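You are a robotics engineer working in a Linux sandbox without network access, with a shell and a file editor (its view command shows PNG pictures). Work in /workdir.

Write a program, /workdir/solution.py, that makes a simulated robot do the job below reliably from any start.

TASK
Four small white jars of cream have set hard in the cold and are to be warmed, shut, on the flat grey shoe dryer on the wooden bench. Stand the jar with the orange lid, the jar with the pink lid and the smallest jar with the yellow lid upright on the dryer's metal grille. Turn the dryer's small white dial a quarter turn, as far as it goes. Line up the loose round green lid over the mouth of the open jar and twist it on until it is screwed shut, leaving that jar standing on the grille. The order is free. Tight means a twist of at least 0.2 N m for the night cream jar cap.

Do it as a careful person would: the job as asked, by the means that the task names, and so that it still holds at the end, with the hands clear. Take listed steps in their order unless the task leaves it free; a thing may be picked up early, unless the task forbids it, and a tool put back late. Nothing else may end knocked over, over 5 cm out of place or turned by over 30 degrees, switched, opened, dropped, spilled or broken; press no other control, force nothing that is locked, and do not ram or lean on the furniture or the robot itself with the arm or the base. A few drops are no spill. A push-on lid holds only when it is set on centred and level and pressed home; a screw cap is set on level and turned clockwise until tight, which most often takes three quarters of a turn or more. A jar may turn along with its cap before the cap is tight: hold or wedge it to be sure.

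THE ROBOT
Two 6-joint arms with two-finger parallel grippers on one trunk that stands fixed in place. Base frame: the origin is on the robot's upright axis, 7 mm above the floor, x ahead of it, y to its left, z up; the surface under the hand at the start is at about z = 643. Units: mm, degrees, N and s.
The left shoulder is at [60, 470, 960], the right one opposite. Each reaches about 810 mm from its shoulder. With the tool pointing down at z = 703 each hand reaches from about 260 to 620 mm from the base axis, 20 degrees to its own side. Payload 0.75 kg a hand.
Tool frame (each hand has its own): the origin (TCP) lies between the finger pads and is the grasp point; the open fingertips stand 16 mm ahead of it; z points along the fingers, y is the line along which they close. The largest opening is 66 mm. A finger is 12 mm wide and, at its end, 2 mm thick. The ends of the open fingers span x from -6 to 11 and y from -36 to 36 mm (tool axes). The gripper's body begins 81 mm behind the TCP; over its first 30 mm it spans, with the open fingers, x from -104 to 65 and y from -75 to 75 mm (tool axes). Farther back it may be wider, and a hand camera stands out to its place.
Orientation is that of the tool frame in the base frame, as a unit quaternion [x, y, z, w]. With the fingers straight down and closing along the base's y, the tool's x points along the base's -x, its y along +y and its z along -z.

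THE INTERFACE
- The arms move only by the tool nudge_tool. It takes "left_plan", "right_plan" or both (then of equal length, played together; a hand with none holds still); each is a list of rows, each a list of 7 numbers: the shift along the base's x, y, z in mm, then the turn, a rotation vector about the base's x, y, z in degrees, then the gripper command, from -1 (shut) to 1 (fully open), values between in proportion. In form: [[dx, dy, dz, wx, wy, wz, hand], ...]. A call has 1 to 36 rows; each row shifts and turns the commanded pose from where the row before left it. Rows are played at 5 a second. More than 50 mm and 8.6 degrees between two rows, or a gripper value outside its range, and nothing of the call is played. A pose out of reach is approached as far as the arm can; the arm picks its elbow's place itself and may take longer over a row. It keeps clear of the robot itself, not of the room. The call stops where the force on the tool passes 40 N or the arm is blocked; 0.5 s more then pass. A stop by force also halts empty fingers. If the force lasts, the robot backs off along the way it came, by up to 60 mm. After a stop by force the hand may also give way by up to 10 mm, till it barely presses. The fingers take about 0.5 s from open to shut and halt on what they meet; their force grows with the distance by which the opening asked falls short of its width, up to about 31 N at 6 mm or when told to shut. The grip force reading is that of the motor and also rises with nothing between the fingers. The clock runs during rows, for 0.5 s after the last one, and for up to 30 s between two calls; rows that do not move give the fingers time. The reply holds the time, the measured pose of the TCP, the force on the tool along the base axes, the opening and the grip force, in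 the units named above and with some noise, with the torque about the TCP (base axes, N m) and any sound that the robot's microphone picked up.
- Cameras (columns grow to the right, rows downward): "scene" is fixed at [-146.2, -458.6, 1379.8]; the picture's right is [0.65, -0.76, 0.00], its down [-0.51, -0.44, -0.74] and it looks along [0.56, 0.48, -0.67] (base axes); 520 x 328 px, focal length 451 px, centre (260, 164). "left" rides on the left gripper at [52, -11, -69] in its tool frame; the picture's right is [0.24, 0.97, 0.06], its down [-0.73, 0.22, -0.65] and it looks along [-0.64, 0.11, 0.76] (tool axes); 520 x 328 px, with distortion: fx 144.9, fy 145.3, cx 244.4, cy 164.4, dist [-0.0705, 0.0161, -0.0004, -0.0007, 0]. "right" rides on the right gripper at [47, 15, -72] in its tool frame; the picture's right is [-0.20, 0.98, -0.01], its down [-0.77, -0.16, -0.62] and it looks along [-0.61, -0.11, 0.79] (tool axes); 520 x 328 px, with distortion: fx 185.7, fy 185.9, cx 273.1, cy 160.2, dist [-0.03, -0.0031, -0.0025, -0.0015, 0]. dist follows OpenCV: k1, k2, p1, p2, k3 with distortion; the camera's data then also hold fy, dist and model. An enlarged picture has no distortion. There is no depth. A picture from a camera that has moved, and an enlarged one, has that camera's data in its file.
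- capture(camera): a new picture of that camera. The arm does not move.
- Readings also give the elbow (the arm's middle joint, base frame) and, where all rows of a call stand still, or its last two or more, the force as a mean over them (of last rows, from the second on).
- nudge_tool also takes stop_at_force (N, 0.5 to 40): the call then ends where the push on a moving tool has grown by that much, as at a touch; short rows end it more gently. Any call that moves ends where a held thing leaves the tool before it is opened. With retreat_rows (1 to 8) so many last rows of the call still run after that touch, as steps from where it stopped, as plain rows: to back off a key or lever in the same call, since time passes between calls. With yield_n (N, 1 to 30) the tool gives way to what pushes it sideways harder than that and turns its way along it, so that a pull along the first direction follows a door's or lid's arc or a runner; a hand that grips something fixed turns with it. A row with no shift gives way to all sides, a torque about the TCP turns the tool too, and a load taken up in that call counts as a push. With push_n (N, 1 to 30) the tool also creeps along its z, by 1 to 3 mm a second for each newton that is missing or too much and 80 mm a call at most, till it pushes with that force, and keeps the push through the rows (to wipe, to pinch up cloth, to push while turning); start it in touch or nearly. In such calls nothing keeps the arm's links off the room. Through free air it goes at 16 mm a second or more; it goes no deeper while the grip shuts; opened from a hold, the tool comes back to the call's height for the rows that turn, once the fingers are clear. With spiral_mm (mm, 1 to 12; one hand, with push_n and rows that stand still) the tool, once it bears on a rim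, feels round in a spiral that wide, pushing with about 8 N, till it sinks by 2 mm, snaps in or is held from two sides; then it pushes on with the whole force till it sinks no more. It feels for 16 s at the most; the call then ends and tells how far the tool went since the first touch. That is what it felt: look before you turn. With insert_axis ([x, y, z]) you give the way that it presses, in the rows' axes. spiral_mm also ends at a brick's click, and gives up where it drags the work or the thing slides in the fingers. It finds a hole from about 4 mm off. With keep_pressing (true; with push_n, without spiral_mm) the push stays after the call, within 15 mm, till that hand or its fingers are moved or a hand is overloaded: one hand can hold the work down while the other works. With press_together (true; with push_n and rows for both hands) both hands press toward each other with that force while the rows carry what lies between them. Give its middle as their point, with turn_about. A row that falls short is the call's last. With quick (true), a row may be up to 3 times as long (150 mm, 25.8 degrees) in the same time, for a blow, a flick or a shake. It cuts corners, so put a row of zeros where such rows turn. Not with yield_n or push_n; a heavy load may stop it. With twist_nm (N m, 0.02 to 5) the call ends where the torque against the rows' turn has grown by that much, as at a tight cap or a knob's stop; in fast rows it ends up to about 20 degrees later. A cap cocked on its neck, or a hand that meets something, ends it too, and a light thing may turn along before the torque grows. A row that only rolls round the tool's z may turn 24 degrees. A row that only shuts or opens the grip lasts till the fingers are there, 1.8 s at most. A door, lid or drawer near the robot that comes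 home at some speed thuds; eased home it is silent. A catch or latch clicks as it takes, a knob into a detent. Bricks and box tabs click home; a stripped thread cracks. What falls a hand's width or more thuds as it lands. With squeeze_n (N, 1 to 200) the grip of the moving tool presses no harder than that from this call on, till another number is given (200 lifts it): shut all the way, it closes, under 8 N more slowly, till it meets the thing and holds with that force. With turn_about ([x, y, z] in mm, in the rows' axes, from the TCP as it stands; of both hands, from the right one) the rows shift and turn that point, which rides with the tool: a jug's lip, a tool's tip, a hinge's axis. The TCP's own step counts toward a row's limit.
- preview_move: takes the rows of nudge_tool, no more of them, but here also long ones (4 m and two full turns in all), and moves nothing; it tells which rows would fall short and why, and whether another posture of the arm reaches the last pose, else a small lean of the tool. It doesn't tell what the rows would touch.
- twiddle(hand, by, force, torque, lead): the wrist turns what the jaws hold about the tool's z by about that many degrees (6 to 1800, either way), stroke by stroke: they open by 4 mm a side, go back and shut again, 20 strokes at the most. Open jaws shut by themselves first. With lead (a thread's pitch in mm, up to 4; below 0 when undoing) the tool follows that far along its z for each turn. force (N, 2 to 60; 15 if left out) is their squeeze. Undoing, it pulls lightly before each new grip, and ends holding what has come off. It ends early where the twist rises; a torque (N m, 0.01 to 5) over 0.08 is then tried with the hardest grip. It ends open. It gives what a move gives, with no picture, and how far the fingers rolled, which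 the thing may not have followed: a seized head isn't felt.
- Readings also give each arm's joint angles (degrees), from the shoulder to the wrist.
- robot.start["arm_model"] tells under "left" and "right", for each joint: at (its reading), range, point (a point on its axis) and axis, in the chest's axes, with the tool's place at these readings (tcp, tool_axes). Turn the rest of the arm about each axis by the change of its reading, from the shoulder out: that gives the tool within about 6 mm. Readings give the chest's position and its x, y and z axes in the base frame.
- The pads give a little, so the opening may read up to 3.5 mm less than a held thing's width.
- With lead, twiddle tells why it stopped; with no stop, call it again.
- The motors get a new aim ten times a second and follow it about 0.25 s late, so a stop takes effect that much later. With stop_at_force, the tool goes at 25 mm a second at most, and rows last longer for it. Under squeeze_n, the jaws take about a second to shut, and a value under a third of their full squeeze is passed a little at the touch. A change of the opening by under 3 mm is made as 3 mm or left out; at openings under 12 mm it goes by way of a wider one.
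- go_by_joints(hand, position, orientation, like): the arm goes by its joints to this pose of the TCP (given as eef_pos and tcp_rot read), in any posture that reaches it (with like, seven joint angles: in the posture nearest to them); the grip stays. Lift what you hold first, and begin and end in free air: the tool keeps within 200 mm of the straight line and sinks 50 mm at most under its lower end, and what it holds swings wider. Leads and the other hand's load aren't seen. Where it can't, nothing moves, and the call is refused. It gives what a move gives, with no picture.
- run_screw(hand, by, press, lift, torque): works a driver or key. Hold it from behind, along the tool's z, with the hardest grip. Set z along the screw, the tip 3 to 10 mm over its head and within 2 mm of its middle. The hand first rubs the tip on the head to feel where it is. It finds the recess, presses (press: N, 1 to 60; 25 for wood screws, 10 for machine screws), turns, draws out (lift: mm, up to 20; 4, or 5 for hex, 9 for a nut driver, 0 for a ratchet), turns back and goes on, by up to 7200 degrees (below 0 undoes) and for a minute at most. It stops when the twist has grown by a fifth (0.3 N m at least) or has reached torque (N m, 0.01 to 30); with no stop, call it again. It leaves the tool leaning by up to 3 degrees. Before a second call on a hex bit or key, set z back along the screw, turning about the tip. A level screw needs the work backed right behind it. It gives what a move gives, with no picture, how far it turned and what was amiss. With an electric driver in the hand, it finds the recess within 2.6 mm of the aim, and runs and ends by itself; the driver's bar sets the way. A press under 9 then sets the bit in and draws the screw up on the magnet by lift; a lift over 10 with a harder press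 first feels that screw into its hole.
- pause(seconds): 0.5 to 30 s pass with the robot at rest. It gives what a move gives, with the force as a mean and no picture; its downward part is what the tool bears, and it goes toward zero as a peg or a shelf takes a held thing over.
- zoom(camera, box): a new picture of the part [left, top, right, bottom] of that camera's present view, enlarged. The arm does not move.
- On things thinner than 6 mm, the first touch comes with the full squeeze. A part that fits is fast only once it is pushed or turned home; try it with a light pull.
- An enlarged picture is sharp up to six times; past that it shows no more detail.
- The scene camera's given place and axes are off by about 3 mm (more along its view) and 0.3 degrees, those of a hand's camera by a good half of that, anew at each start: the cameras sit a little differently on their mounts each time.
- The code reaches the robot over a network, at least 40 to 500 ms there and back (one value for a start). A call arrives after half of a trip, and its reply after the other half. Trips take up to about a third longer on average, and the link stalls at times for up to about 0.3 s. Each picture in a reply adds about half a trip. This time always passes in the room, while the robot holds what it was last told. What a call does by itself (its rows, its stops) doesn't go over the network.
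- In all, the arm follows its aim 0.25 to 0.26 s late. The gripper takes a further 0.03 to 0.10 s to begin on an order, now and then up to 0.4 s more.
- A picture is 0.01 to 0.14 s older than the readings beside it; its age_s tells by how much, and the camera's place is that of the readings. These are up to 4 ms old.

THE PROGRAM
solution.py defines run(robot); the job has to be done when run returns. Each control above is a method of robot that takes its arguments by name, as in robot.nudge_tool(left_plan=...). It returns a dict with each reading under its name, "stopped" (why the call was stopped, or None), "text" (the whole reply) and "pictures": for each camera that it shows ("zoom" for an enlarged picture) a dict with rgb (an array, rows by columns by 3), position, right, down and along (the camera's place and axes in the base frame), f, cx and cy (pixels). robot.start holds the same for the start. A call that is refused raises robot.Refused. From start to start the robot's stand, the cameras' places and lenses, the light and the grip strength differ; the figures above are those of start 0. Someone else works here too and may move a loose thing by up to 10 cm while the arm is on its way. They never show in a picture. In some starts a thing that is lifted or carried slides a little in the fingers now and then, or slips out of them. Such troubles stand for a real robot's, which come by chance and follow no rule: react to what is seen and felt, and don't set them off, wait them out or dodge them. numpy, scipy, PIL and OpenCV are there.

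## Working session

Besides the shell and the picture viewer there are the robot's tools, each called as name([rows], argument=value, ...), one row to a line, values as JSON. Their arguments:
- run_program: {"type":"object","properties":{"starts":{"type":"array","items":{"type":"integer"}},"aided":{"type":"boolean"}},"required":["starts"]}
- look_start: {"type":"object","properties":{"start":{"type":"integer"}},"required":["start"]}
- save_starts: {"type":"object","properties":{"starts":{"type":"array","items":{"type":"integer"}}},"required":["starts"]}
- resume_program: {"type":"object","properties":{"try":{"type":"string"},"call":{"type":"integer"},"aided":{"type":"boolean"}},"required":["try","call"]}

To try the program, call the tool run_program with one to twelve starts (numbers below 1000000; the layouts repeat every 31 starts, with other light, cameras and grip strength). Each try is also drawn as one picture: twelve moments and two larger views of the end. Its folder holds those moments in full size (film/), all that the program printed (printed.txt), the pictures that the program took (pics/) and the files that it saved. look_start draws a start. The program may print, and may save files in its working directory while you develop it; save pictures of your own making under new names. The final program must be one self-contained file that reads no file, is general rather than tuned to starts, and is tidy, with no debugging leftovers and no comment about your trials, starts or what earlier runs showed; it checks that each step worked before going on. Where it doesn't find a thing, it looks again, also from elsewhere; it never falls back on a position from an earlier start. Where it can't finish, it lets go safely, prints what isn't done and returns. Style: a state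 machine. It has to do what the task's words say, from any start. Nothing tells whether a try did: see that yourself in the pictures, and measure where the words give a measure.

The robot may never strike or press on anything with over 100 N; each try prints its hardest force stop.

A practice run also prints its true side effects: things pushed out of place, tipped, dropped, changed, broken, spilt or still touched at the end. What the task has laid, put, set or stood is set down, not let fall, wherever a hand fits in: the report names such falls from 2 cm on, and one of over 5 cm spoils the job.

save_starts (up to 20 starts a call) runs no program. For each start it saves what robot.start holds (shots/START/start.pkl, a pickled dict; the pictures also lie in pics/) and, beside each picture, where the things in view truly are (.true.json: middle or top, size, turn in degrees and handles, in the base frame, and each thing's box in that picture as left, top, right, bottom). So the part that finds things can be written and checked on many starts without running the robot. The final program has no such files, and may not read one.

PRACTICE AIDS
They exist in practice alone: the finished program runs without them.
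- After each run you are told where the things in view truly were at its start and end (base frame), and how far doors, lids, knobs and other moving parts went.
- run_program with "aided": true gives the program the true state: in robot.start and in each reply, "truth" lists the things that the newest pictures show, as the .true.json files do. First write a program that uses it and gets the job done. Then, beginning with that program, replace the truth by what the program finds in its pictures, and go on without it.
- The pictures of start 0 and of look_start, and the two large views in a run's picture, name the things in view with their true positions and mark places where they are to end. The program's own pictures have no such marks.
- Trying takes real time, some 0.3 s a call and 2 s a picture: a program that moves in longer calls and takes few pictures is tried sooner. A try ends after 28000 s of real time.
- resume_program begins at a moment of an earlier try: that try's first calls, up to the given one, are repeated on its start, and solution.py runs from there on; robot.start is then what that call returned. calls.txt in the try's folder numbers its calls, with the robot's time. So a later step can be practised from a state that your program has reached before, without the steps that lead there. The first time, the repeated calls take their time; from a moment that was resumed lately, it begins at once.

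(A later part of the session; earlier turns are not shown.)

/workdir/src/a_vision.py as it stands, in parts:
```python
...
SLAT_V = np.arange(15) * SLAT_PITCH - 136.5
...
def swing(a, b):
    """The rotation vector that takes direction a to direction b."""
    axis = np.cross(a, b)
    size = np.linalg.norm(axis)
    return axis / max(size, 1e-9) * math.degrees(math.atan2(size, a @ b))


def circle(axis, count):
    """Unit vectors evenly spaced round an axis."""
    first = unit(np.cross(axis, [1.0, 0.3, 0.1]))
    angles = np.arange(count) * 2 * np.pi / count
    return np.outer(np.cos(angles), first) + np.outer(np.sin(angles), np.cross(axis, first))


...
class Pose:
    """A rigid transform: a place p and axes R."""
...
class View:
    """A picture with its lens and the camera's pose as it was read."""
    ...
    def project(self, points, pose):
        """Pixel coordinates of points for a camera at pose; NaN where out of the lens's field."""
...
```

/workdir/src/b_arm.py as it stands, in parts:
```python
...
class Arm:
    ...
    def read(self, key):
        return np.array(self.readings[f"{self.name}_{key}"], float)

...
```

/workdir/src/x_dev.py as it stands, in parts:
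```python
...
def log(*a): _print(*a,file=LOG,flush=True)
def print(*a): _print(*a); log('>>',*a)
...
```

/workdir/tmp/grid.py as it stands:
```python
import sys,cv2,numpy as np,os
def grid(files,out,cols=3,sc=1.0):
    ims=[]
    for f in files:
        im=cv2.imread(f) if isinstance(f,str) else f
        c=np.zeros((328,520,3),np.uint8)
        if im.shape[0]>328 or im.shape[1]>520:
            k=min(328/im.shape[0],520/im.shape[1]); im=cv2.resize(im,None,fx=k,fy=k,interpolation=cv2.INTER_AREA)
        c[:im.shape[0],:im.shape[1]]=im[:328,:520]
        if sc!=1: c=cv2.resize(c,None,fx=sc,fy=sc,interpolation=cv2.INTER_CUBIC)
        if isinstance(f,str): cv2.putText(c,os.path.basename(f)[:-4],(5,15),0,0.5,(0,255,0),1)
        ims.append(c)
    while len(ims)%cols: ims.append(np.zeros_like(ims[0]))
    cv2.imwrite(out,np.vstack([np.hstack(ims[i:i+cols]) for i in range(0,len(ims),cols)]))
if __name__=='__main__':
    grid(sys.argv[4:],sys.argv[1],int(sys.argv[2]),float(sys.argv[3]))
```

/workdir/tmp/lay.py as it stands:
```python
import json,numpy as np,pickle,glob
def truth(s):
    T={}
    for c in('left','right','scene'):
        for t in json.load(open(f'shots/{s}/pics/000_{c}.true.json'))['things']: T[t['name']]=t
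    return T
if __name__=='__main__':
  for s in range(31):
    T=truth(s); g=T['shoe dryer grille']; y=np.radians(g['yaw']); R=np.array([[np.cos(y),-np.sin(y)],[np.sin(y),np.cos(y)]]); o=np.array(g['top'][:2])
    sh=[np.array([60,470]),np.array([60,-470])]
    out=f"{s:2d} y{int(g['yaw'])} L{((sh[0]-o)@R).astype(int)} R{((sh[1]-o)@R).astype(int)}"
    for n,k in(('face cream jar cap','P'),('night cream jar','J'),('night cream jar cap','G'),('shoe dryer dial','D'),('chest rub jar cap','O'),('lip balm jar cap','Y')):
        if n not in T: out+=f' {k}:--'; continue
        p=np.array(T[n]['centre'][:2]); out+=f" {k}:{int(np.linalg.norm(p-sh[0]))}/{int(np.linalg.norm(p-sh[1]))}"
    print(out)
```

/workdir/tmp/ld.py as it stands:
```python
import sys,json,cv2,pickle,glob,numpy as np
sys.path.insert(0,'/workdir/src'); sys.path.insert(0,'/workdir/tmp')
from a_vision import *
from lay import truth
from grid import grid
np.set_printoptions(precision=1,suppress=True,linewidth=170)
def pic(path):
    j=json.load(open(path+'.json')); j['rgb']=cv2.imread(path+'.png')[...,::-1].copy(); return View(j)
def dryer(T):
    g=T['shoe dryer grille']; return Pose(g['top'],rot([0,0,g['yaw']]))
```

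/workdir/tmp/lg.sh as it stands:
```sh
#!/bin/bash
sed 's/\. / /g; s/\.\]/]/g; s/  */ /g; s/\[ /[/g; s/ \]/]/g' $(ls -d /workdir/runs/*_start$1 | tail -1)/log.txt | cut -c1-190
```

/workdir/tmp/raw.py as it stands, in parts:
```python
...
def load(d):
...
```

run_program(starts=[47,48,6,13,18,21,22,23], aided=true)

```text
start 47: the program ran to its end; ended at 326 s after 261 calls; force stops 0; side effects: none; picture: runs/034_start47/film.png
truly, at the start (base frame, mm): chest rub jar middle [278.0, -695.0, 685.0], turned 138.0 degrees; shoe dryer grille top [598.0, -598.0, 710.0], turned -139.0 degrees; lip balm jar middle [350.0, -776.0, 674.0], turned 149.0 degrees; face cream jar middle [672.0, -392.0, 684.0], turned 119.0 degrees; shoe dryer dial middle [386.0, -637.0, 759.0], turned to 0.0 degrees (shut 0.0, open 90.0); night cream jar middle [596.0, -474.0, 737.0], turned 131.0 degrees; night cream jar cap middle [468.0, -586.0, 716.0], turned 131.0 degrees; chest rub jar cap middle [278.0, -695.0, 708.0], turned 138.0 degrees
truly, at the end (base frame, mm): chest rub jar middle [537.0, -619.0, 735.0], turned 168.0 degrees; shoe dryer grille top [598.0, -598.0, 710.0], turned -139.0 degrees; lip balm jar middle [515.0, -533.0, 724.0], turned 168.0 degrees; face cream jar middle [664.0, -572.0, 734.0], turned 102.0 degrees; shoe dryer dial middle [387.0, -637.0, 759.0], turned to 90.0 degrees (shut 0.0, open 90.0); night cream jar middle [600.0, -470.0, 737.0], turned 7.0 degrees; lip balm jar cap middle [515.0, -533.0, 736.0], turned 168.0 degrees; chest rub jar cap middle [537.0, -619.0, 758.0], turned 168.0 degrees; night cream jar cap middle [600.0, -470.0, 761.0], turned -167.0 degrees; shoe dryer middle [572.0, -621.0, 705.0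], turned -139.0 degrees; shoe polisher switch middle [184.0, -838.0, 750.0], slid to -0.0 (shut 0.0, open 12.0)
truly, parts that move: shoe dryer dial turns from 0 (shut) to 90 (open) degrees: 0 at the start, 0 to 90 on the way, 90 at the end; shoe polisher switch slides from 0 (shut) to 12 (open) mm: -0 at the start, -0 to -0 on the way, -0 at the end
the lid takes a twist of 0.27 N m
the dial stands at 90 degrees

start 48: the program ran to its end; ended at 362 s after 279 calls; force stops 0; side effects: none; picture: runs/034_start48/film.png
truly, at the start (base frame, mm): chest rub jar middle [446.0, -604.0, 677.0], turned 170.0 degrees; shoe dryer grille top [570.0, -291.0, 701.0], turned -87.0 degrees; lip balm jar middle [577.0, -592.0, 666.0], turned -175.0 degrees; face cream jar middle [459.0, -104.0, 676.0], turned -180.0 degrees; shoe dryer dial middle [468.0, -481.0, 751.0], turned to 0.0 degrees (shut 0.0, open 90.0); night cream jar middle [472.0, -215.0, 728.0], turned -177.0 degrees; night cream jar cap middle [479.0, -385.0, 708.0], turned -177.0 degrees; face cream jar cap middle [459.0, -104.0, 698.0], turned -180.0 degrees; chest rub jar cap middle [446.0, -604.0, 700.0], turned 170.0 degrees; shoe dryer middle [572.0, -326.0, 696.0], turned -87.0 degrees; lip balm jar cap middle [577.0, -592.0, 678.0], turned -175.0 degrees
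truly, at the end (base frame, mm): chest rub jar middle [548.0, -352.0, 727.0], turned -156.0 degrees; shoe dryer grille top [570.0, -291.0, 701.0], turned -87.0 degrees; lip balm jar middle [563.0, -251.0, 716.0], turned -137.0 degrees; face cream jar middle [466.0, -314.0, 726.0], turned 118.0 degrees; shoe dryer dial middle [469.0, -481.0, 751.0], turned to 90.0 degrees (shut 0.0, open 90.0); night cream jar middle [474.0, -212.0, 728.0], turned 76.0 degrees; face cream jar cap middle [466.0, -314.0, 748.0], turned 118.0 degrees; chest rub jar cap middle [548.0, -352.0, 750.0], turned -156.0 degrees; night cream jar cap middle [474.0, -212.0, 753.0], turned -124.0 degrees; lip balm jar cap middle [563.0, -251.0, 728.0], turned -137.0 degrees; shoe dryer middle [572.0, -326.0, 696.0], turned -87.0 degrees
truly, parts that move: shoe dryer dial turns from 0 (shut) to 90 (open) degrees: 0 at the start, 0 to 90 on the way, 90 at the end
the lid takes a twist of 0.29 N m
TAKE_JAR: the hand does not get to its place
the dial stands at 89 degrees

start 6: the program ran to its end; ended at 368 s after 228 calls; force stops 0; side effects: none; picture: runs/034_start6/film.png
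truly, at the start (base frame, mm): chest rub jar middle [273.0, -597.0, 680.0], turned 130.0 degrees; shoe dryer grille top [562.0, -433.0, 704.0], turned -129.0 degrees; lip balm jar middle [347.0, -658.0, 669.0], turned 132.0 degrees; face cream jar middle [599.0, -218.0, 679.0], turned 153.0 degrees; shoe dryer dial middle [361.0, -508.0, 754.0], turned to 0.0 degrees (shut 0.0, open 90.0); night cream jar middle [539.0, -311.0, 731.0], turned 141.0 degrees; night cream jar cap middle [432.0, -444.0, 711.0], turned 141.0 degrees; chest rub jar cap middle [273.0, -597.0, 703.0], turned 130.0 degrees; lip balm jar cap middle [347.0, -658.0, 681.0], turned 132.0 degrees; shoe dryer middle [540.0, -461.0, 699.0], turned -129.0 degrees; shoe polisher switch middle [195.0, -741.0, 744.0], slid to -0.0 (shut 0.0, open 12.0); face cream jar cap middle [599.0, -218.0, 701.0], turned 153.0 degrees; shoe dryer plug middle [560.0, -791.0, 854.0], turned -129.0 degrees; shoe polisher middle [192.0, -867.0, 754.0], turned -129.0 degrees
truly, at the end (base frame, mm): chest rub jar middle [505.0, -463.0, 730.0], turned 162.0 degrees; shoe dryer grille top [562.0, -433.0, 704.0], turned -129.0 degrees; lip balm jar middle [597.0, -511.0, 719.0], turned 161.0 degrees; face cream jar middle [582.0, -398.0, 729.0], turned -143.0 degrees; shoe dryer dial middle [360.0, -508.0, 754.0], turned to 90.0 degrees (shut 0.0, open 90.0); night cream jar middle [541.0, -305.0, 731.0], turned 13.0 degrees; chest rub jar cap middle [505.0, -463.0, 753.0], turned 162.0 degrees; shoe polisher switch middle [195.0, -741.0, 744.0], slid to -0.0 (shut 0.0, open 12.0); night cream jar cap middle [541.0, -305.0, 756.0], turned -139.0 degrees; face cream jar cap middle [582.0, -398.0, 751.0], turned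 -143.0 degrees; shoe dryer middle [540.0, -461.0, 699.0], turned -129.0 degrees; lip balm jar cap middle [597.0, -511.0, 731.0], turned 161.0 degrees; shoe dryer plug middle [560.0, -791.0, 854.0], turned -129.0 degrees; shoe polisher middle [192.0, -867.0, 754.0], turned -129.0 degrees
truly, parts that move: shoe dryer dial turns from 0 (shut) to 90 (open) degrees: 0 at the start, 0 to 90 on the way, 90 at the end; shoe polisher switch slides from 0 (shut) to 12 (open) mm: -0 at the start, -0 to -0 on the way, -0 at the end; polisher brush turns from 0 (shut) to 360 (open) degrees: -0 at the start, -0 to -0 on the way, -0 at the end
the lid takes a twist of 0.33 N m
the dial stands at 89 degrees

start 13: the program crashed; ended at 61 s after 51 calls; force stops 1, the hardest at 40 N; side effects: cap of jar is still touched; picture: runs/034_start13/film.png
truly, at the start (base frame, mm): chest rub jar middle [606.0, 418.0, 681.0], turned -137.0 degrees; shoe dryer grille top [458.0, 699.0, 706.0], turned -40.0 degrees; lip balm jar middle [681.0, 490.0, 670.0], turned -120.0 degrees; face cream jar middle [236.0, 742.0, 680.0], turned -129.0 degrees; shoe dryer dial middle [527.0, 495.0, 755.0], turned to 0.0 degrees (shut 0.0, open 90.0); night cream jar middle [335.0, 679.0, 733.0], turned -130.0 degrees; night cream jar cap middle [465.0, 568.0, 712.0], turned -130.0 degrees; chest rub jar cap middle [606.0, 418.0, 704.0], turned -137.0 degrees; shoe dryer middle [485.0, 676.0, 701.0], turned -40.0 degrees; face cream jar cap middle [236.0, 742.0, 702.0], turned -129.0 degrees; lip balm jar cap middle [681.0, 490.0, 682.0], turned -120.0 degrees
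truly, at the end (base frame, mm): chest rub jar middle [606.0, 418.0, 681.0], turned -137.0 degrees; shoe dryer grille top [458.0, 699.0, 706.0], turned -40.0 degrees; face cream jar middle [236.0, 742.0, 680.0], turned -129.0 degrees; shoe dryer dial middle [527.0, 495.0, 755.0], turned to 0.0 degrees (shut 0.0, open 90.0); night cream jar middle [322.0, 678.0, 733.0], turned -134.0 degrees; night cream jar cap middle [326.0, 684.0, 765.0], turned -3.0 degrees; face cream jar cap middle [236.0, 742.0, 702.0], turned -129.0 degrees; shoe dryer middle [485.0, 676.0, 701.0], turned -40.0 degrees; rubber duck middle [402.0, 927.0, 693.0], turned -112.0 degrees; chest rub jar cap middle [606.0, 418.0, 704.0], turned -137.0 degrees; lip balm jar cap middle [681.0, 490.0, 682.0], turned -120.0 degrees
truly, parts that move: shoe dryer dial turns from 0 (shut) to 90 (open) degrees: 0 at the start, 0 to 0 on the way, 0 at the end; shoe polisher switch slides from 0 (shut) to 12 (open) mm: -0 at the start, -0 to -0 on the way, -0 at the end
SET_LID: stopped in row 5 (left hand): the force on the tool passed its limit at 40 N (the readings are from after the stop); the commanded pose is now the measured one
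Traceback (most recent call last):
  File "solution.py", line 1757, in run
    try: JOB.run()
         ~~~~~~~^^
  File "solution.py", line 1050, in run
    state = getattr(self, state.name.lower())()
  File "solution.py", line 1708, in f
    STATE[0]=st; snapshot(self,st); log('==',st.name,'call',self.robot.n,'t',self.robot.t,'cpu',round(time.process_time())); return old(self)
                                                                                                                                    ~~~^^^^^^
  File "solution.py", line 1641, in recover
    self.stand([(origin, 20.0 * self.tries[State.RECOVER] - 30.0), *self.free_spots(origin, 0.05)])
                                                                    ~~~~~~~~~~~~~~~^^^^^^^^^^^^^^
TypeError: Job.free_spots() missing 1 required positional argument: 'pull'

start 18: the program ran to its end; ended at 368 s after 268 calls; force stops 0; side effects: none; picture: runs/034_start18/film.png
truly, at the start (base frame, mm): chest rub jar middle [276.0, -464.0, 672.0], turned 176.0 degrees; shoe dryer grille top [416.0, -168.0, 696.0], turned -95.0 degrees; lip balm jar middle [372.0, -477.0, 661.0], turned -178.0 degrees; face cream jar middle [315.0, 39.0, 671.0], turned 175.0 degrees; shoe dryer dial middle [292.0, -343.0, 746.0], turned to 0.0 degrees (shut 0.0, open 90.0); night cream jar middle [328.0, -80.0, 723.0], turned 175.0 degrees; face cream jar cap middle [315.0, 39.0, 693.0], turned 175.0 degrees; night cream jar cap middle [314.0, -250.0, 703.0], turned 175.0 degrees; chest rub jar cap middle [276.0, -464.0, 695.0], turned 176.0 degrees; lip balm jar cap middle [372.0, -477.0, 673.0], turned -178.0 degrees; shoe dryer middle [413.0, -203.0, 691.0], turned -95.0 degrees; shoe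 dryer plug middle [616.0, -465.0, 846.0], turned -95.0 degrees; rubber duck middle [545.0, 7.0, 684.0], turned -179.0 degrees; shoe polisher switch middle [287.0, -629.0, 736.0], slid to -0.0 (shut 0.0, open 12.0); shoe dryer cord middle [593.0, -447.0, 702.0]; shoe polisher middle [355.0, -735.0, 746.0], turned -95.0 degrees
truly, at the end (base frame, mm): chest rub jar middle [386.0, -224.0, 722.0], turned -149.0 degrees; shoe dryer grille top [416.0, -168.0, 696.0], turned -95.0 degrees; lip balm jar middle [489.0, -210.0, 711.0], turned -149.0 degrees; face cream jar middle [437.0, -107.0, 721.0], turned 155.0 degrees; shoe dryer dial middle [292.0, -343.0, 746.0], turned to 89.5 degrees (shut 0.0, open 90.0); night cream jar middle [322.0, -70.0, 723.0], turned 50.0 degrees; chest rub jar cap middle [386.0, -224.0, 745.0], turned -149.0 degrees; night cream jar cap middle [322.0, -70.0, 748.0], turned -105.0 degrees; shoe dryer middle [413.0, -203.0, 691.0], turned -95.0 degrees; face cream jar cap middle [437.0, -107.0, 743.0], turned 155.0 degrees; lip balm jar cap middle [489.0, -210.0, 723.0], turned -149.0 degrees
truly, parts that move: shoe dryer dial turns from 0 (shut) to 90 (open) degrees: 0 at the start, 0 to 89.6 on the way, 89.5 at the end; shoe polisher switch slides from 0 (shut) to 12 (open) mm: -0 at the start, -0 to -0 on the way, -0 at the end
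the lid takes a twist of 0.30 N m
the dial stands at 90 degrees

start 21: the program ran to its end; ended at 356 s after 281 calls; force stops 0; side effects: none; picture: runs/034_start21/film.png
truly, at the start (base frame, mm): chest rub jar middle [317.0, -428.0, 666.0], turned 173.0 degrees; shoe dryer grille top [469.0, -149.0, 690.0], turned -94.0 degrees; lip balm jar middle [426.0, -444.0, 655.0], turned 174.0 degrees; face cream jar middle [373.0, 48.0, 665.0], turned 178.0 degrees; shoe dryer dial middle [347.0, -326.0, 740.0], turned to 0.0 degrees (shut 0.0, open 90.0); night cream jar middle [380.0, -63.0, 717.0], turned 176.0 degrees; chest rub jar cap middle [317.0, -428.0, 689.0], turned 173.0 degrees; lip balm jar cap middle [426.0, -444.0, 667.0], turned 174.0 degrees; night cream jar cap middle [368.0, -233.0, 696.0], turned 176.0 degrees; face cream jar cap middle [373.0, 48.0, 687.0], turned 178.0 degrees; shoe polisher switch middle [347.0, -612.0, 730.0], slid to -0.0 (shut 0.0, open 12.0); shoe dryer middle [467.0, -184.0, 685.0], turned -94.0 degrees; shoe dryer plug middle [674.0, -443.0, 840.0], turned -94.0 degrees; shoe polisher middle [417.0, -717.0, 740.0], turned -94.0 degrees; shoe dryer cord middle [650.0, -426.0, 696.0]; polisher brush middle [412.0, -791.0, 775.0], turned to 0.0 degrees (shut 0.0, open 360.0)
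truly, at the end (base frame, mm): chest rub jar middle [422.0, -204.0, 716.0], turned 130.0 degrees; shoe dryer grille top [469.0, -149.0, 690.0], turned -94.0 degrees; lip balm jar middle [525.0, -190.0, 705.0], turned -159.0 degrees; face cream jar middle [472.0, -52.0, 715.0], turned -129.0 degrees; shoe dryer dial middle [347.0, -326.0, 740.0], turned to 90.0 degrees (shut 0.0, open 90.0); night cream jar middle [374.0, -55.0, 717.0], turned 52.0 degrees; shoe polisher switch middle [347.0, -612.0, 730.0], slid to -0.0 (shut 0.0, open 12.0); shoe polisher middle [417.0, -717.0, 740.0], turned -94.0 degrees; chest rub jar cap middle [422.0, -204.0, 739.0], turned 130.0 degrees; polisher brush middle [412.0, -791.0, 775.0], turned to 0.0 degrees (shut 0.0, open 360.0); shoe dryer plug middle [674.0, -443.0, 840.0], turned -94.0 degrees; night cream jar cap middle [374.0, -55.0, 742.0], turned -103.0 degrees
truly, parts that move: shoe dryer dial turns from 0 (shut) to 90 (open) degrees: 0 at the start, 0 to 90 on the way, 90 at the end; shoe polisher switch slides from 0 (shut) to 12 (open) mm: -0 at the start, -0 to -0 on the way, -0 at the end; polisher brush turns from 0 (shut) to 360 (open) degrees: 0 at the start, 0 to 0 on the way, 0 at the end
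the lid takes a twist of 0.31 N m
the dial stands at 89 degrees

start 22: the program ran to its end; ended at 372 s after 238 calls; force stops 0; side effects: none; picture: runs/034_start22/film.png
truly, at the start (base frame, mm): chest rub jar middle [275.0, -734.0, 682.0], turned 128.0 degrees; shoe dryer grille top [580.0, -590.0, 707.0], turned -131.0 degrees; lip balm jar middle [366.0, -797.0, 671.0], turned 125.0 degrees; face cream jar middle [623.0, -374.0, 681.0], turned 136.0 degrees; shoe dryer dial middle [376.0, -659.0, 756.0], turned to 0.0 degrees (shut 0.0, open 90.0); night cream jar middle [560.0, -467.0, 734.0], turned 139.0 degrees; night cream jar cap middle [449.0, -596.0, 713.0], turned 139.0 degrees; face cream jar cap middle [623.0, -374.0, 703.0], turned 136.0 degrees; shoe dryer middle [557.0, -617.0, 702.0], turned -131.0 degrees; chest rub jar cap middle [275.0, -734.0, 705.0], turned 128.0 degrees; lip balm jar cap middle [366.0, -797.0, 683.0], turned 125.0 degrees
truly, at the end (base frame, mm): chest rub jar middle [521.0, -619.0, 732.0], turned 161.0 degrees; shoe dryer grille top [580.0, -590.0, 707.0], turned -131.0 degrees; lip balm jar middle [602.0, -556.0, 721.0], turned -158.0 degrees; face cream jar middle [486.0, -535.0, 731.0], turned 87.0 degrees; shoe dryer dial middle [376.0, -659.0, 756.0], turned to 90.0 degrees (shut 0.0, open 90.0); night cream jar middle [565.0, -461.0, 734.0], turned 13.0 degrees; face cream jar cap middle [486.0, -535.0, 753.0], turned 87.0 degrees; chest rub jar cap middle [521.0, -619.0, 755.0], turned 161.0 degrees; night cream jar cap middle [565.0, -461.0, 759.0], turned -114.0 degrees; shoe polisher switch middle [204.0, -887.0, 747.0], slid to -0.0 (shut 0.0, open 12.0); shoe dryer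 middle [557.0, -617.0, 702.0], turned -131.0 degrees; lip balm jar cap middle [602.0, -556.0, 733.0], turned -158.0 degrees
truly, parts that move: shoe dryer dial turns from 0 (shut) to 90 (open) degrees: 0 at the start, 0 to 90 on the way, 90 at the end; polisher brush turns from 0 (shut) to 360 (open) degrees: -0 at the start, -0 to -0 on the way, -0 at the end; shoe polisher switch slides from 0 (shut) to 12 (open) mm: -0 at the start, -0 to -0 on the way, -0 at the end
the lid takes a twist of 0.26 N m
the dial stands at 90 degrees

start 23: the program ran to its end; ended at 291 s after 224 calls; force stops 0; side effects: none; picture: runs/034_start23/film.png
truly, at the start (base frame, mm): chest rub jar middle [272.0, -605.0, 683.0], turned 131.0 degrees; shoe dryer grille top [569.0, -458.0, 707.0], turned -130.0 degrees; lip balm jar middle [353.0, -688.0, 672.0], turned 131.0 degrees; face cream jar middle [603.0, -232.0, 682.0], turned 139.0 degrees; shoe dryer dial middle [366.0, -530.0, 757.0], turned to 0.0 degrees (shut 0.0, open 90.0); night cream jar middle [547.0, -336.0, 734.0], turned 140.0 degrees; night cream jar cap middle [438.0, -467.0, 713.0], turned 140.0 degrees; chest rub jar cap middle [272.0, -605.0, 706.0], turned 131.0 degrees; lip balm jar cap middle [353.0, -688.0, 684.0], turned 131.0 degrees; shoe dryer middle [546.0, -485.0, 702.0], turned -130.0 degrees; shoe polisher switch middle [197.0, -760.0, 747.0], slid to -0.0 (shut 0.0, open 12.0); shoe dryer plug middle [561.0, -816.0, 857.0], turned -130.0 degrees; shoe polisher middle [192.0, -886.0, 757.0], turned -130.0 degrees; shoe dryer cord middle [552.0, -788.0, 713.0]; face cream jar cap middle [603.0, -232.0, 704.0], turned 139.0 degrees
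truly, at the end (base frame, mm): chest rub jar middle [511.0, -488.0, 733.0], turned 171.0 degrees; shoe dryer grille top [569.0, -458.0, 707.0], turned -130.0 degrees; lip balm jar middle [601.0, -537.0, 722.0], turned 161.0 degrees; face cream jar middle [620.0, -420.0, 732.0], turned 119.0 degrees; shoe dryer dial middle [366.0, -530.0, 757.0], turned to 90.0 degrees (shut 0.0, open 90.0); night cream jar middle [548.0, -328.0, 734.0], turned 15.0 degrees; chest rub jar cap middle [511.0, -488.0, 756.0], turned 171.0 degrees; night cream jar cap middle [548.0, -328.0, 759.0], turned -140.0 degrees; shoe dryer middle [546.0, -485.0, 702.0], turned -130.0 degrees; shoe polisher switch middle [197.0, -760.0, 747.0], slid to -0.0 (shut 0.0, open 12.0); lip balm jar cap middle [601.0, -537.0, 734.0], turned 161.0 degrees; face cream jar cap middle [620.0, -420.0, 754.0], turned 119.0 degrees; shoe dryer plug middle [561.0, -816.0, 857.0], turned -130.0 degrees
truly, parts that move: shoe dryer dial turns from 0 (shut) to 90 (open) degrees: 0 at the start, 0 to 90 on the way, 90 at the end; shoe polisher switch slides from 0 (shut) to 12 (open) mm: -0 at the start, -0 to -0 on the way, -0 at the end; polisher brush turns from 0 (shut) to 360 (open) degrees: 0 at the start, 0 to 0 on the way, 0 at the end
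the lid takes a twist of 0.33 N m
the dial stands at 90 degrees
```

```bash
cd /workdir; sed -i 's/\*self.free_spots(origin, 0.05)\])/*self.free_spots(self.load.thing, origin, 0.05)])/' src/c_job.py; cat > tmp/sm.sh <<'E'
#!/bin/bash
# anomalies of a run
for d in /workdir/runs/$1_*; do h=$(grep 'hook miss' $d/log.txt | tail -1 | grep -o 'rel [0-9]*' | cut -c5-); echo "# $(basename $d) travel $(grep 'turned\|stroke ' $d/log.txt | grep -o 'rel [0-9]*' | cut -c5- | awk -v h=$h '{printf "%d ",($1-h+360)%360}') insp $(grep '  inspect' $d/log.txt | awk '{printf "%s ",$3}')"; grep "weak\|FAILED\|failed\|MOVED\|STOP\|^>>" $d/log.txt | grep -v "lid takes\|dial stands at 9\|dial stands at 89\|stroke ends" | tr -s ' ' | cut -c1-${2:-130} | head -${3:-8}; done
E
bash tmp/sm.sh 034; bash tmp/lg.sh 13 | tail -32
```

```text
# 034_start13 travel  insp 
 STOP call 50 stopped in row 5 (left hand): the force on the tool passed its limit at 40 N (the readings are from after the stop);
>> SET_LID: stopped in row 5 (left hand): the force on the tool passed its limit at 40 N (the readings are from after the stop); t
# 034_start18 travel 197 253 259  insp 0.67 0.96 0.75 0.77 
 STOP call 261 stopped in row 34 (right hand): the torque grew by the amount asked; the commanded pose is now the measured one
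# 034_start21 travel 211 256 259  insp 0.88 0.97 0.96 0.97 
 weak spot 0.26
# 034_start22 travel 229 260 261  insp 0.71 0.98 0.76 0.74 
# 034_start23 travel 223 259 261  insp 0.96 0.93 0.90 0.94 
# 034_start47 travel 223 256 260  insp 0.77 0.95 0.76 0.76 
 MOVED face cream jar cap [-63. 13. 53.] to [-66. 19. 43.] tilt 0 call 234
# 034_start48 travel 237 260 260  insp 0.91 0.93 0.91 0.96 
>> TAKE_JAR: the hand does not get to its place
# 034_start6 travel 224 256 258  insp 0.86 0.87 0.87 0.85 
== SURVEY call 0 t 0 cpu 0
 noted orange[297 -120]e3 yellow[309 -15]e4 pink[-201 -114]e5 green[90 -96]e0 open[-81 -93]e1
== BRING_NEAR call 10 t 10.5 cpu 1
 plan left [-15 -59 110] lean 0 q [-29 23 110 0 47 -0] gap 45.0
 agree -0.97 [-16.3 -23.1 -9.6]
 agree 1.53 [-3.3 -7.9 -9.6]
 agree 0.03 [9.8 7.2 -9.6]
 correct [-3.3 -7.9 -9.6] [1 0.9 -3.2]
== TAKE_LID call 15 t 16.4 cpu 2
 plan left [92 -94 26] lean 0 q [-14 37 103 2 39 -9] gap 10.0
 correct [-0.4 -0.1 1.1] [0.1 0.1 -0]
 measure green [89.6 -95.7 12.4] err [0.1 0.1 0.1]
 measure green [89.3 -95.8 12] err [-0.3 0.1 -0.3]
 shut 54.8 grip 31.0
 load [4.3 -0 4.8] [-0.3 0.1 -57] w 54.8 err [-0.1 0.1 -0.5]
== SET_LID call 33 t 35.8 cpu 3
 correct [0.7 0 -0] [0.1 0.1 0.2]
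 measure open [-80.1 -96.3 54.1] err [1.2 -1.9 0.1]
 load [4.3 0.2 5] [-0.3 0.1 -57] w 54.8 err [1.2 -0.7 -0.4]
 correct [7.7 -6 0.1] [-0.1 0.1 -0.1]
 hook miss [-1.8 4 0.1] F [14 11 -2] jar [-91 -105] cap [-96 -95 62] t22 rel 232
 hook miss [-1.4 1.8 1.8] F [11 9 -5] jar [-91 -106] cap [-94 -98 60] t15 rel 230
 hook miss [-0.7 0.1 3] F [8 11 4] jar [-92 -106] cap [-93 -101 58] t9 rel 230
 hook miss [1.7 1.3 6.8] F [4 4 18] jar [-91 -105] cap [-92 -100 59] t3 rel 230
 STOP call 50 stopped in row 5 (left hand): the force on the tool passed its limit at 40 N (the readings are from after the stop); the commanded pose is now the mea
>> SET_LID: stopped in row 5 (left hand): the force on the tool passed its limit at 40 N (the readings are from after the stop); the commanded pose is now the measured one
== RECOVER call 50 t 60.5 cpu 3
 load [4.1 -0.2 4.9] [-1 -3.1 -56.9] w 54.9 err [10.8 -0.8 0.3]
end call 51 t 60.5 cpu 3 jar [-91 -104] cap [-91 -96 59] t3 rel 230
```

```bash
cd /workdir; cat > tmp/cr.py <<'E'
import pickle,glob,sys,re
exec(open('src/a_vision.py').read())
np.set_printoptions(precision=1,suppress=True,linewidth=200)
rows=[]; names=[]
for d in sorted(x for p in sys.argv[1:] for x in glob.glob(f'runs/{p}_*')):
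    S=pickle.load(open(d+'/snap.pkl','rb')); D=Pose(*pickle.loads([v for k,v in S.items() if isinstance(k,tuple)][-1])['dryer'])
    P=[p for p in S['poses'] if p[0]=='grille']; C=[]; st=None
    for l in open(d+'/log.txt'):
        if l.startswith('=='): st=l.split()[1]+' '+l.split()[3]
        m=re.match(r'  correct \[(.*?)\] \[(.*?)\]',l)
        if m: C.append((st,np.array((m[1]+' '+m[2]).split(),float)))
    for i,(p,(st,c)) in enumerate(zip(P,C)):
        prev=[o for o in P[:i] if o[1]==p[1]]
        if not prev: continue
        dist=min(np.linalg.norm(o[3]-p[3])+3*np.linalg.norm(swing(o[4][:,2],p[4][:,2])) for o in prev)
        rows.append([dist,len(prev),*(c[:3]@D.R),np.linalg.norm(c[3:])]); names.append(d[5:]+' '+st)
rows=np.array(rows)
for lo,hi in((0,30),(30,70),(70,110),(110,160),(160,500)):
    r=rows[(rows[:,0]>=lo)&(rows[:,0]<hi)]; print(lo,hi,len(r),'p50',np.median(np.abs(r[:,2:]),0),'p95',np.percentile(np.abs(r[:,2:]),95,0),'max',np.abs(r[:,2:]).max(0))
for i in np.argsort(-np.abs(rows[:,2:5]).max(1))[:16]: print(names[i],rows[i])
E
python3 tmp/cr.py 028 029 034
```

```text
0 30 111 p50 [0.3 0.2 0.3 0.1] p95 [0.8 0.6 1.1 0.3] max [1.1 0.7 2.5 0.5]
30 70 27 p50 [0.4 0.3 0.3 0.2] p95 [1.  1.2 1.1 0.5] max [1.4 2.  2.7 0.5]
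70 110 110 p50 [0.5 0.4 0.4 0.2] p95 [1.4 1.3 1.3 0.4] max [7.1 3.2 3.  0.8]
110 160 65 p50 [0.4 0.3 0.4 0.2] p95 [1.7 2.2 1.9 0.5] max [9.8 3.8 2.4 0.7]
160 500 20 p50 [0.7 0.5 0.6 0.3] p95 [2.3 2.3 1.8 1.2] max [3.4 3.  3.2 2.2]
034_start13 SET_LID 33 [118.2   3.    9.8   0.5   0.1   0.2]
028_start36 TIGHTEN 59 [73.8  5.  -7.1  1.   0.2  0.2]
028_start36 SET_LID 27 [98.8  2.   7.1 -0.8  0.2  0.3]
034_start22 TIGHTEN 57 [133.6   2.    1.   -3.8   0.4   0.5]
034_start47 TIGHTEN 68 [136.4   2.    0.    3.4   0.1   0.4]
034_start21 TAKE_JAR 212 [187.6   1.    3.4  -3.   -3.2   2.2]
034_start18 TAKE_LID 14 [98.9  1.  -1.3 -3.2  0.2  0.2]
029_start47 TIGHTEN 59 [141.2   2.   -0.2   3.2   0.1   0.5]
029_start42 TURN_DIAL 499 [93.3 23.  -1.4  0.3  3.   0.8]
029_start47 STAND_JAR 556 [69.9 22.   1.4 -2.  -2.7  0.5]
029_start47 TIGHTEN 238 [ 6.2 10.  -0.2  0.3  2.5  0.4]
028_start10 BRING_NEAR 10 [136.6   1.    1.2  -2.    2.4   0.2]
029_start35 STAND_JAR 343 [125.3   2.    2.3  -0.1   2.3   0.4]
034_start18 SET_LID 30 [141.4   3.   -0.2   2.3   1.9   0.4]
029_start35 TAKE_JAR 316 [188.6   1.   -2.2   2.3  -1.5   1. ]
034_start18 TAKE_JAR 208 [156.5   9.    0.1   0.1   2.2   0.2]
```

```bash
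cd /workdir; for d in runs/034_* runs/029_start3*; do grep 'hook miss' $d/log.txt | head -5 | sed 's/.*miss \[\(.*\)\] F \[\(.*\)\] jar.*/\1 \2/' | awk '{printf "%s/%s ",$3,$6}'; echo; done; bash tmp/lg.sh 48 | grep -B8 -A6 "does not get"; bash tmp/lg.sh 47 | grep -B6 -A3 "MOVED"; bash tmp/lg.sh 21 | grep -B3 -A3 weak
```

```text
0.1/-2. 1.8/-5. 3./4. 6.8/18. 
-1.7/5. -0.9/4. 0.1/4. 1./4. 1.8/6. 
-1.8/5. 0.5/5. -0.9/4. 0.1/3. 0.4/5. 
-1.2/3. -0.4/3. 0.2/4. -0.3/4. 1.2/3. 
0.1/5. -1./4. -0.5/3. 0.3/3. 0.7/4. 
-0.5/3. -0.7/3. -0.1/5. 1./4. 1.5/5. 
-2.6/6. -1.8/4. 0.6/4. 1.6/7. 1.6/5. 
-0.5/3. -0.2/3. 0.2/2. 1./3. 1.2/4. 
-2.5/4. 0.2/4. -0.5/4. 0.3/4. 0.3/4. 
-1.7/4. -0.2/4. 0.3/3. 0.5/5. 1./5. 
-2./3. -0.5/3. 0./3. 0.6/3. 0.7/4. 
-2.3/3. -0.4/4. -0.1/3. 0.5/4. 1./5. 
 load [3.4 -0.1 -3.5] [-0.1 -0 -57] w 36.5 err [0.9 -1.7 -0.3]
 measure yellow [-39.7 -6.8 33] err [0.6 -1.9 -0.2]
== CHECK_JAR call 206 t 266.4 cpu 9
== TAKE_JAR call 206 t 266.4 cpu 9
 plan right [-198 -104 -0] lean 0 q [44 59 63 -0 57 -30] gap 20.0
 correct [-0.2 0.3 -1.2] [-0.4 0.1 -0.2]
 measure pink [-191.4 -103.3 3] err [1.1 -2.3 -0.2]
 measure pink [-191.5 -103.2 2.9] err [1.1 -2.1 -0.3]
>> TAKE_JAR: the hand does not get to its place
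== RECOVER call 223 t 283.4 cpu 10
== CHECK_JAR call 225 t 286.8 cpu 10
== TAKE_JAR call 225 t 286.8 cpu 10
 plan right [-195 -103 -0] lean 0 q [43 59 64 -0 56 -40] gap 23.0
 measure pink [-191.5 -103.1 2.9] err [1 -2 -0.3]
 measure pink [-191.4 -103.2 3.2] err [1.1 -2.1 -0.1]
 shut 56.9 grip 32.9
 load [2.1 -0.1 -3.1] [-19.7 -0 -53.5] w 56.9 err [-0.2 -1.3 -0.2]
== STAND_JAR call 217 t 265.9 cpu 12
 plan right [-62 16 61] lean 20 q [-7 52 66 -6 43 1] gap 33.0
 correct [-0.1 -0.2 -0.6] [0 -0.1 -0]
 load [2.1 -0.1 -3.2] [-19.7 -0 -53.5] w 56.9 err [0.8 -1.3 -0.3]
 MOVED face cream jar cap [-63 13 53] to [-66 19 43] tilt 0 call 234
 measure pink [-66.9 22.3 53.1] err [-0.1 -1.4 0.9]
== TURN_DIAL call 236 t 286.8 cpu 12
 plan right [182 -110 63] lean 0 q [-24 25 116 -6 41 -59] gap 7.0
== CHECK_JAR call 134 t 167.8 cpu 5
== TAKE_JAR call 134 t 167.8 cpu 5
 plan right [243 -149 1] lean 10 q [28 32 137 -20 20 -16] gap 8.0
 weak spot 0.26
 measure orange [289.4 -113.5 6.6] err [0.5 18.7 1.3]
 plan right [287 -113 3] lean 10 q [18 32 136 -31 19 -33] gap 24.0
 measure orange [289.9 -113.8 7.2] err [1 18.3 2]
```

```bash
cd /workdir; bash tmp/lg.sh 21 | grep -v "hook miss\|correct\|shut\| load" | cut -c1-150 | awk 'NR<14 || NR>34' | head -70
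```

```text
== SURVEY call 0 t 0 cpu 0
 noted orange[246 -150]e46 yellow[-165 198]e512 pink[-186 -90]e19 green[90 -78]e16 open[-81 -75]e19
== BRING_NEAR call 8 t 7.7 cpu 1
 plan right [30 -50 110] lean 0 q [41 32 96 -0 52 -0] gap 70.0
 agree -0.81 [-23.8 -1.8 -1.5]
 agree 1.27 [-3.8 -3 -1.5]
 agree -0.58 [16.2 -4.2 -1.5]
== TAKE_LID call 13 t 13.3 cpu 2
 plan right [88 -76 26] lean 0 q [39 36 110 -4 33 2] gap 10.0
 measure green [89.9 -75.7 12.2] err [-0.9 19.2 -0.1]
 measure green [90.3 -76.2 11.9] err [-0.6 18.7 -0.4]
== SET_LID call 27 t 27.7 cpu 3
 measure open [-80.1 -75.5 54.2] err [-0.5 19.3 0.2]
== TAKE_JAR call 134 t 167.8 cpu 5
 plan right [243 -149 1] lean 10 q [28 32 137 -20 20 -16] gap 8.0
 weak spot 0.26
 measure orange [289.4 -113.5 6.6] err [0.5 18.7 1.3]
 plan right [287 -113 3] lean 10 q [18 32 136 -31 19 -33] gap 24.0
 measure orange [289.9 -113.8 7.2] err [1 18.3 2]
 measure orange [290.2 -112.6 7] err [1.3 19.5 1.8]
== STAND_JAR call 160 t 196.4 cpu 8
 plan right [58 -24 60] lean 10 q [38 44 85 -4 61 3] gap 44.0
 measure orange [58.1 -24.3 54.2] err [-0 18.8 -1.1]
== CHECK_JAR call 175 t 213.8 cpu 9
== TAKE_JAR call 175 t 213.8 cpu 9
 noted greenJ[-87 -81]e20 orange[58 -24]e18 pink[-186 -90]e19
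 plan right [307 -109 140] lean 0 q [7 1 139 -3 40 3] gap 60.0
 noted greenJ[-87 -81]e20 orange[58 -24]e18 yellow[300 -3]e19 pink[-186 -90]e19
 plan right [300 0 -20] lean 0 q [5 42 114 -3 24 3] gap 14.0
 measure yellow [298.2 -3.5 -16.7] err [1 18.8 0.1]
 measure yellow [297.9 -2.5 -16.4] err [0.6 19.8 0.3]
== STAND_JAR call 200 t 240.3 cpu 11
 plan right [37 77 40] lean 0 q [32 56 64 -3 60 2] gap 24.0
 measure yellow [36.8 78.2 32.8] err [-0.2 19.5 -0.4]
== CHECK_JAR call 212 t 256.4 cpu 11
== TAKE_JAR call 212 t 256.4 cpu 11
 plan left [-182 -90 2] lean 32 q [46 52 91 59 27 -100] gap 21.0
 plan left [-119 -109 94] lean 16 q [60 46 75 -0 44 -0] gap 26.0
 agree -1.30 [-27.2 -6.2 -5.4]
 agree 2.26 [-7.2 -7.4 -5.4]
 agree 0.88 [12.8 -8.7 -5.4]
 measure pink [-192 -89 3.4] err [-2.2 20.5 0.1]
 measure pink [-191.4 -88.3 2.8] err [-1.6 21.2 -0.4]
== STAND_JAR call 241 t 290.6 cpu 14
 plan left [-97 17 62] lean 32 q [51 59 58 -6 31 20] gap 18.0
 measure pink [-96.9 15.5 51.9] err [0 19.3 -1.3]
== TURN_DIAL call 255 t 309.6 cpu 15
 plan right [182 -110 63] lean 0 q [31 21 131 -4 27 -56] gap 7.0
 dial [0.4 19.2 -0.3] true 0.0
 dial [-0.4 19.4 -0.3] true 90.0
>> the dial stands at 89 degrees
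== INSPECT call 277 t 349.4 cpu 15
 noted greenJ[-87 -81]e20 orange[58 -24]e18 yellow[37 78]e19 pink[-97 16]e19
 inspect pink 0.88
 inspect orange 0.97
 inspect greenJ 0.96
 inspect yellow 0.97
== FINISH call 281 t 355.5 cpu 15
end call 281 t 355.5 cpu 15 jar [-87 -101] cap [-87 -101 52] t0 rel 155
```

```bash
cd /workdir; cat tmp/ov.py; python3 - <<'E'
import pickle,cv2,numpy as np,sys
sys.path.insert(0,'tmp')
from ld import *
es=pickle.load(open('runs/034_start21/data.pkl','rb'))
e=[e for e in es if e['tag']=='note'][0]; c=[e for e in es if e['tag']=='calib'][1]
ims=[]
for e in (e,c):
    v=View(e['pic']); im=cv2.resize(v.rgb[...,::-1].copy(),None,fx=500/v.height,fy=500/v.height); s=500/v.height
    for vv in SLAT_V[[0,-1]]:
        for p in v.project([[u,vv,0] for u in range(-130,131,20)],v.pose):
            if np.isfinite(p).all(): cv2.circle(im,tuple((p*s).astype(int)),2,(0,0,255),-1)
    ims.append(im)
cv2.imwrite('tmp/g.png',np.hstack(ims))
E
```

```text
# overlay: ov.py RUN TAG [name-substring] [first] [count]
from ld import *
TH={t.name:t for t in (PINK,ORANGE,YELLOW,LID,SHUT_JAR)}
ims=[]
a=sys.argv[1:]+['']*3
es=[e for r in a[0].split(',') for e in pickle.load(open(f'runs/{r}/data.pkl','rb')) if e['tag']==a[1] and a[2] in str(e['more'][:1])]
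print(len(es)); i=int(a[3] or 0); es=es[i:i+int(a[4] or 8)]
for e in es:
    v=View(e['pic']); im=np.ascontiguousarray(v.rgb[...,::-1])
    if e['tag'] in('lid','held') and e['more'][4] is not None:
        th=TH[e['more'][0]]
        for p in v.project(round_outline(v.pose.p,e['more'][4],e['more'][2],lid_profile(th.radius),36)[0],v.pose):
            if np.isfinite(p).all(): cv2.circle(im,tuple(int(x) for x in p),1,(0,0,255),-1)
    ims.append(cv2.resize(im,(390,246),interpolation=cv2.INTER_AREA))
n=min(4,len(ims)); ims+=[ims[0]*0]*(-len(ims)%n)
cv2.imwrite('tmp/g.png',np.vstack([np.hstack(ims[i:i+n]) for i in range(0,len(ims),n)]))
```

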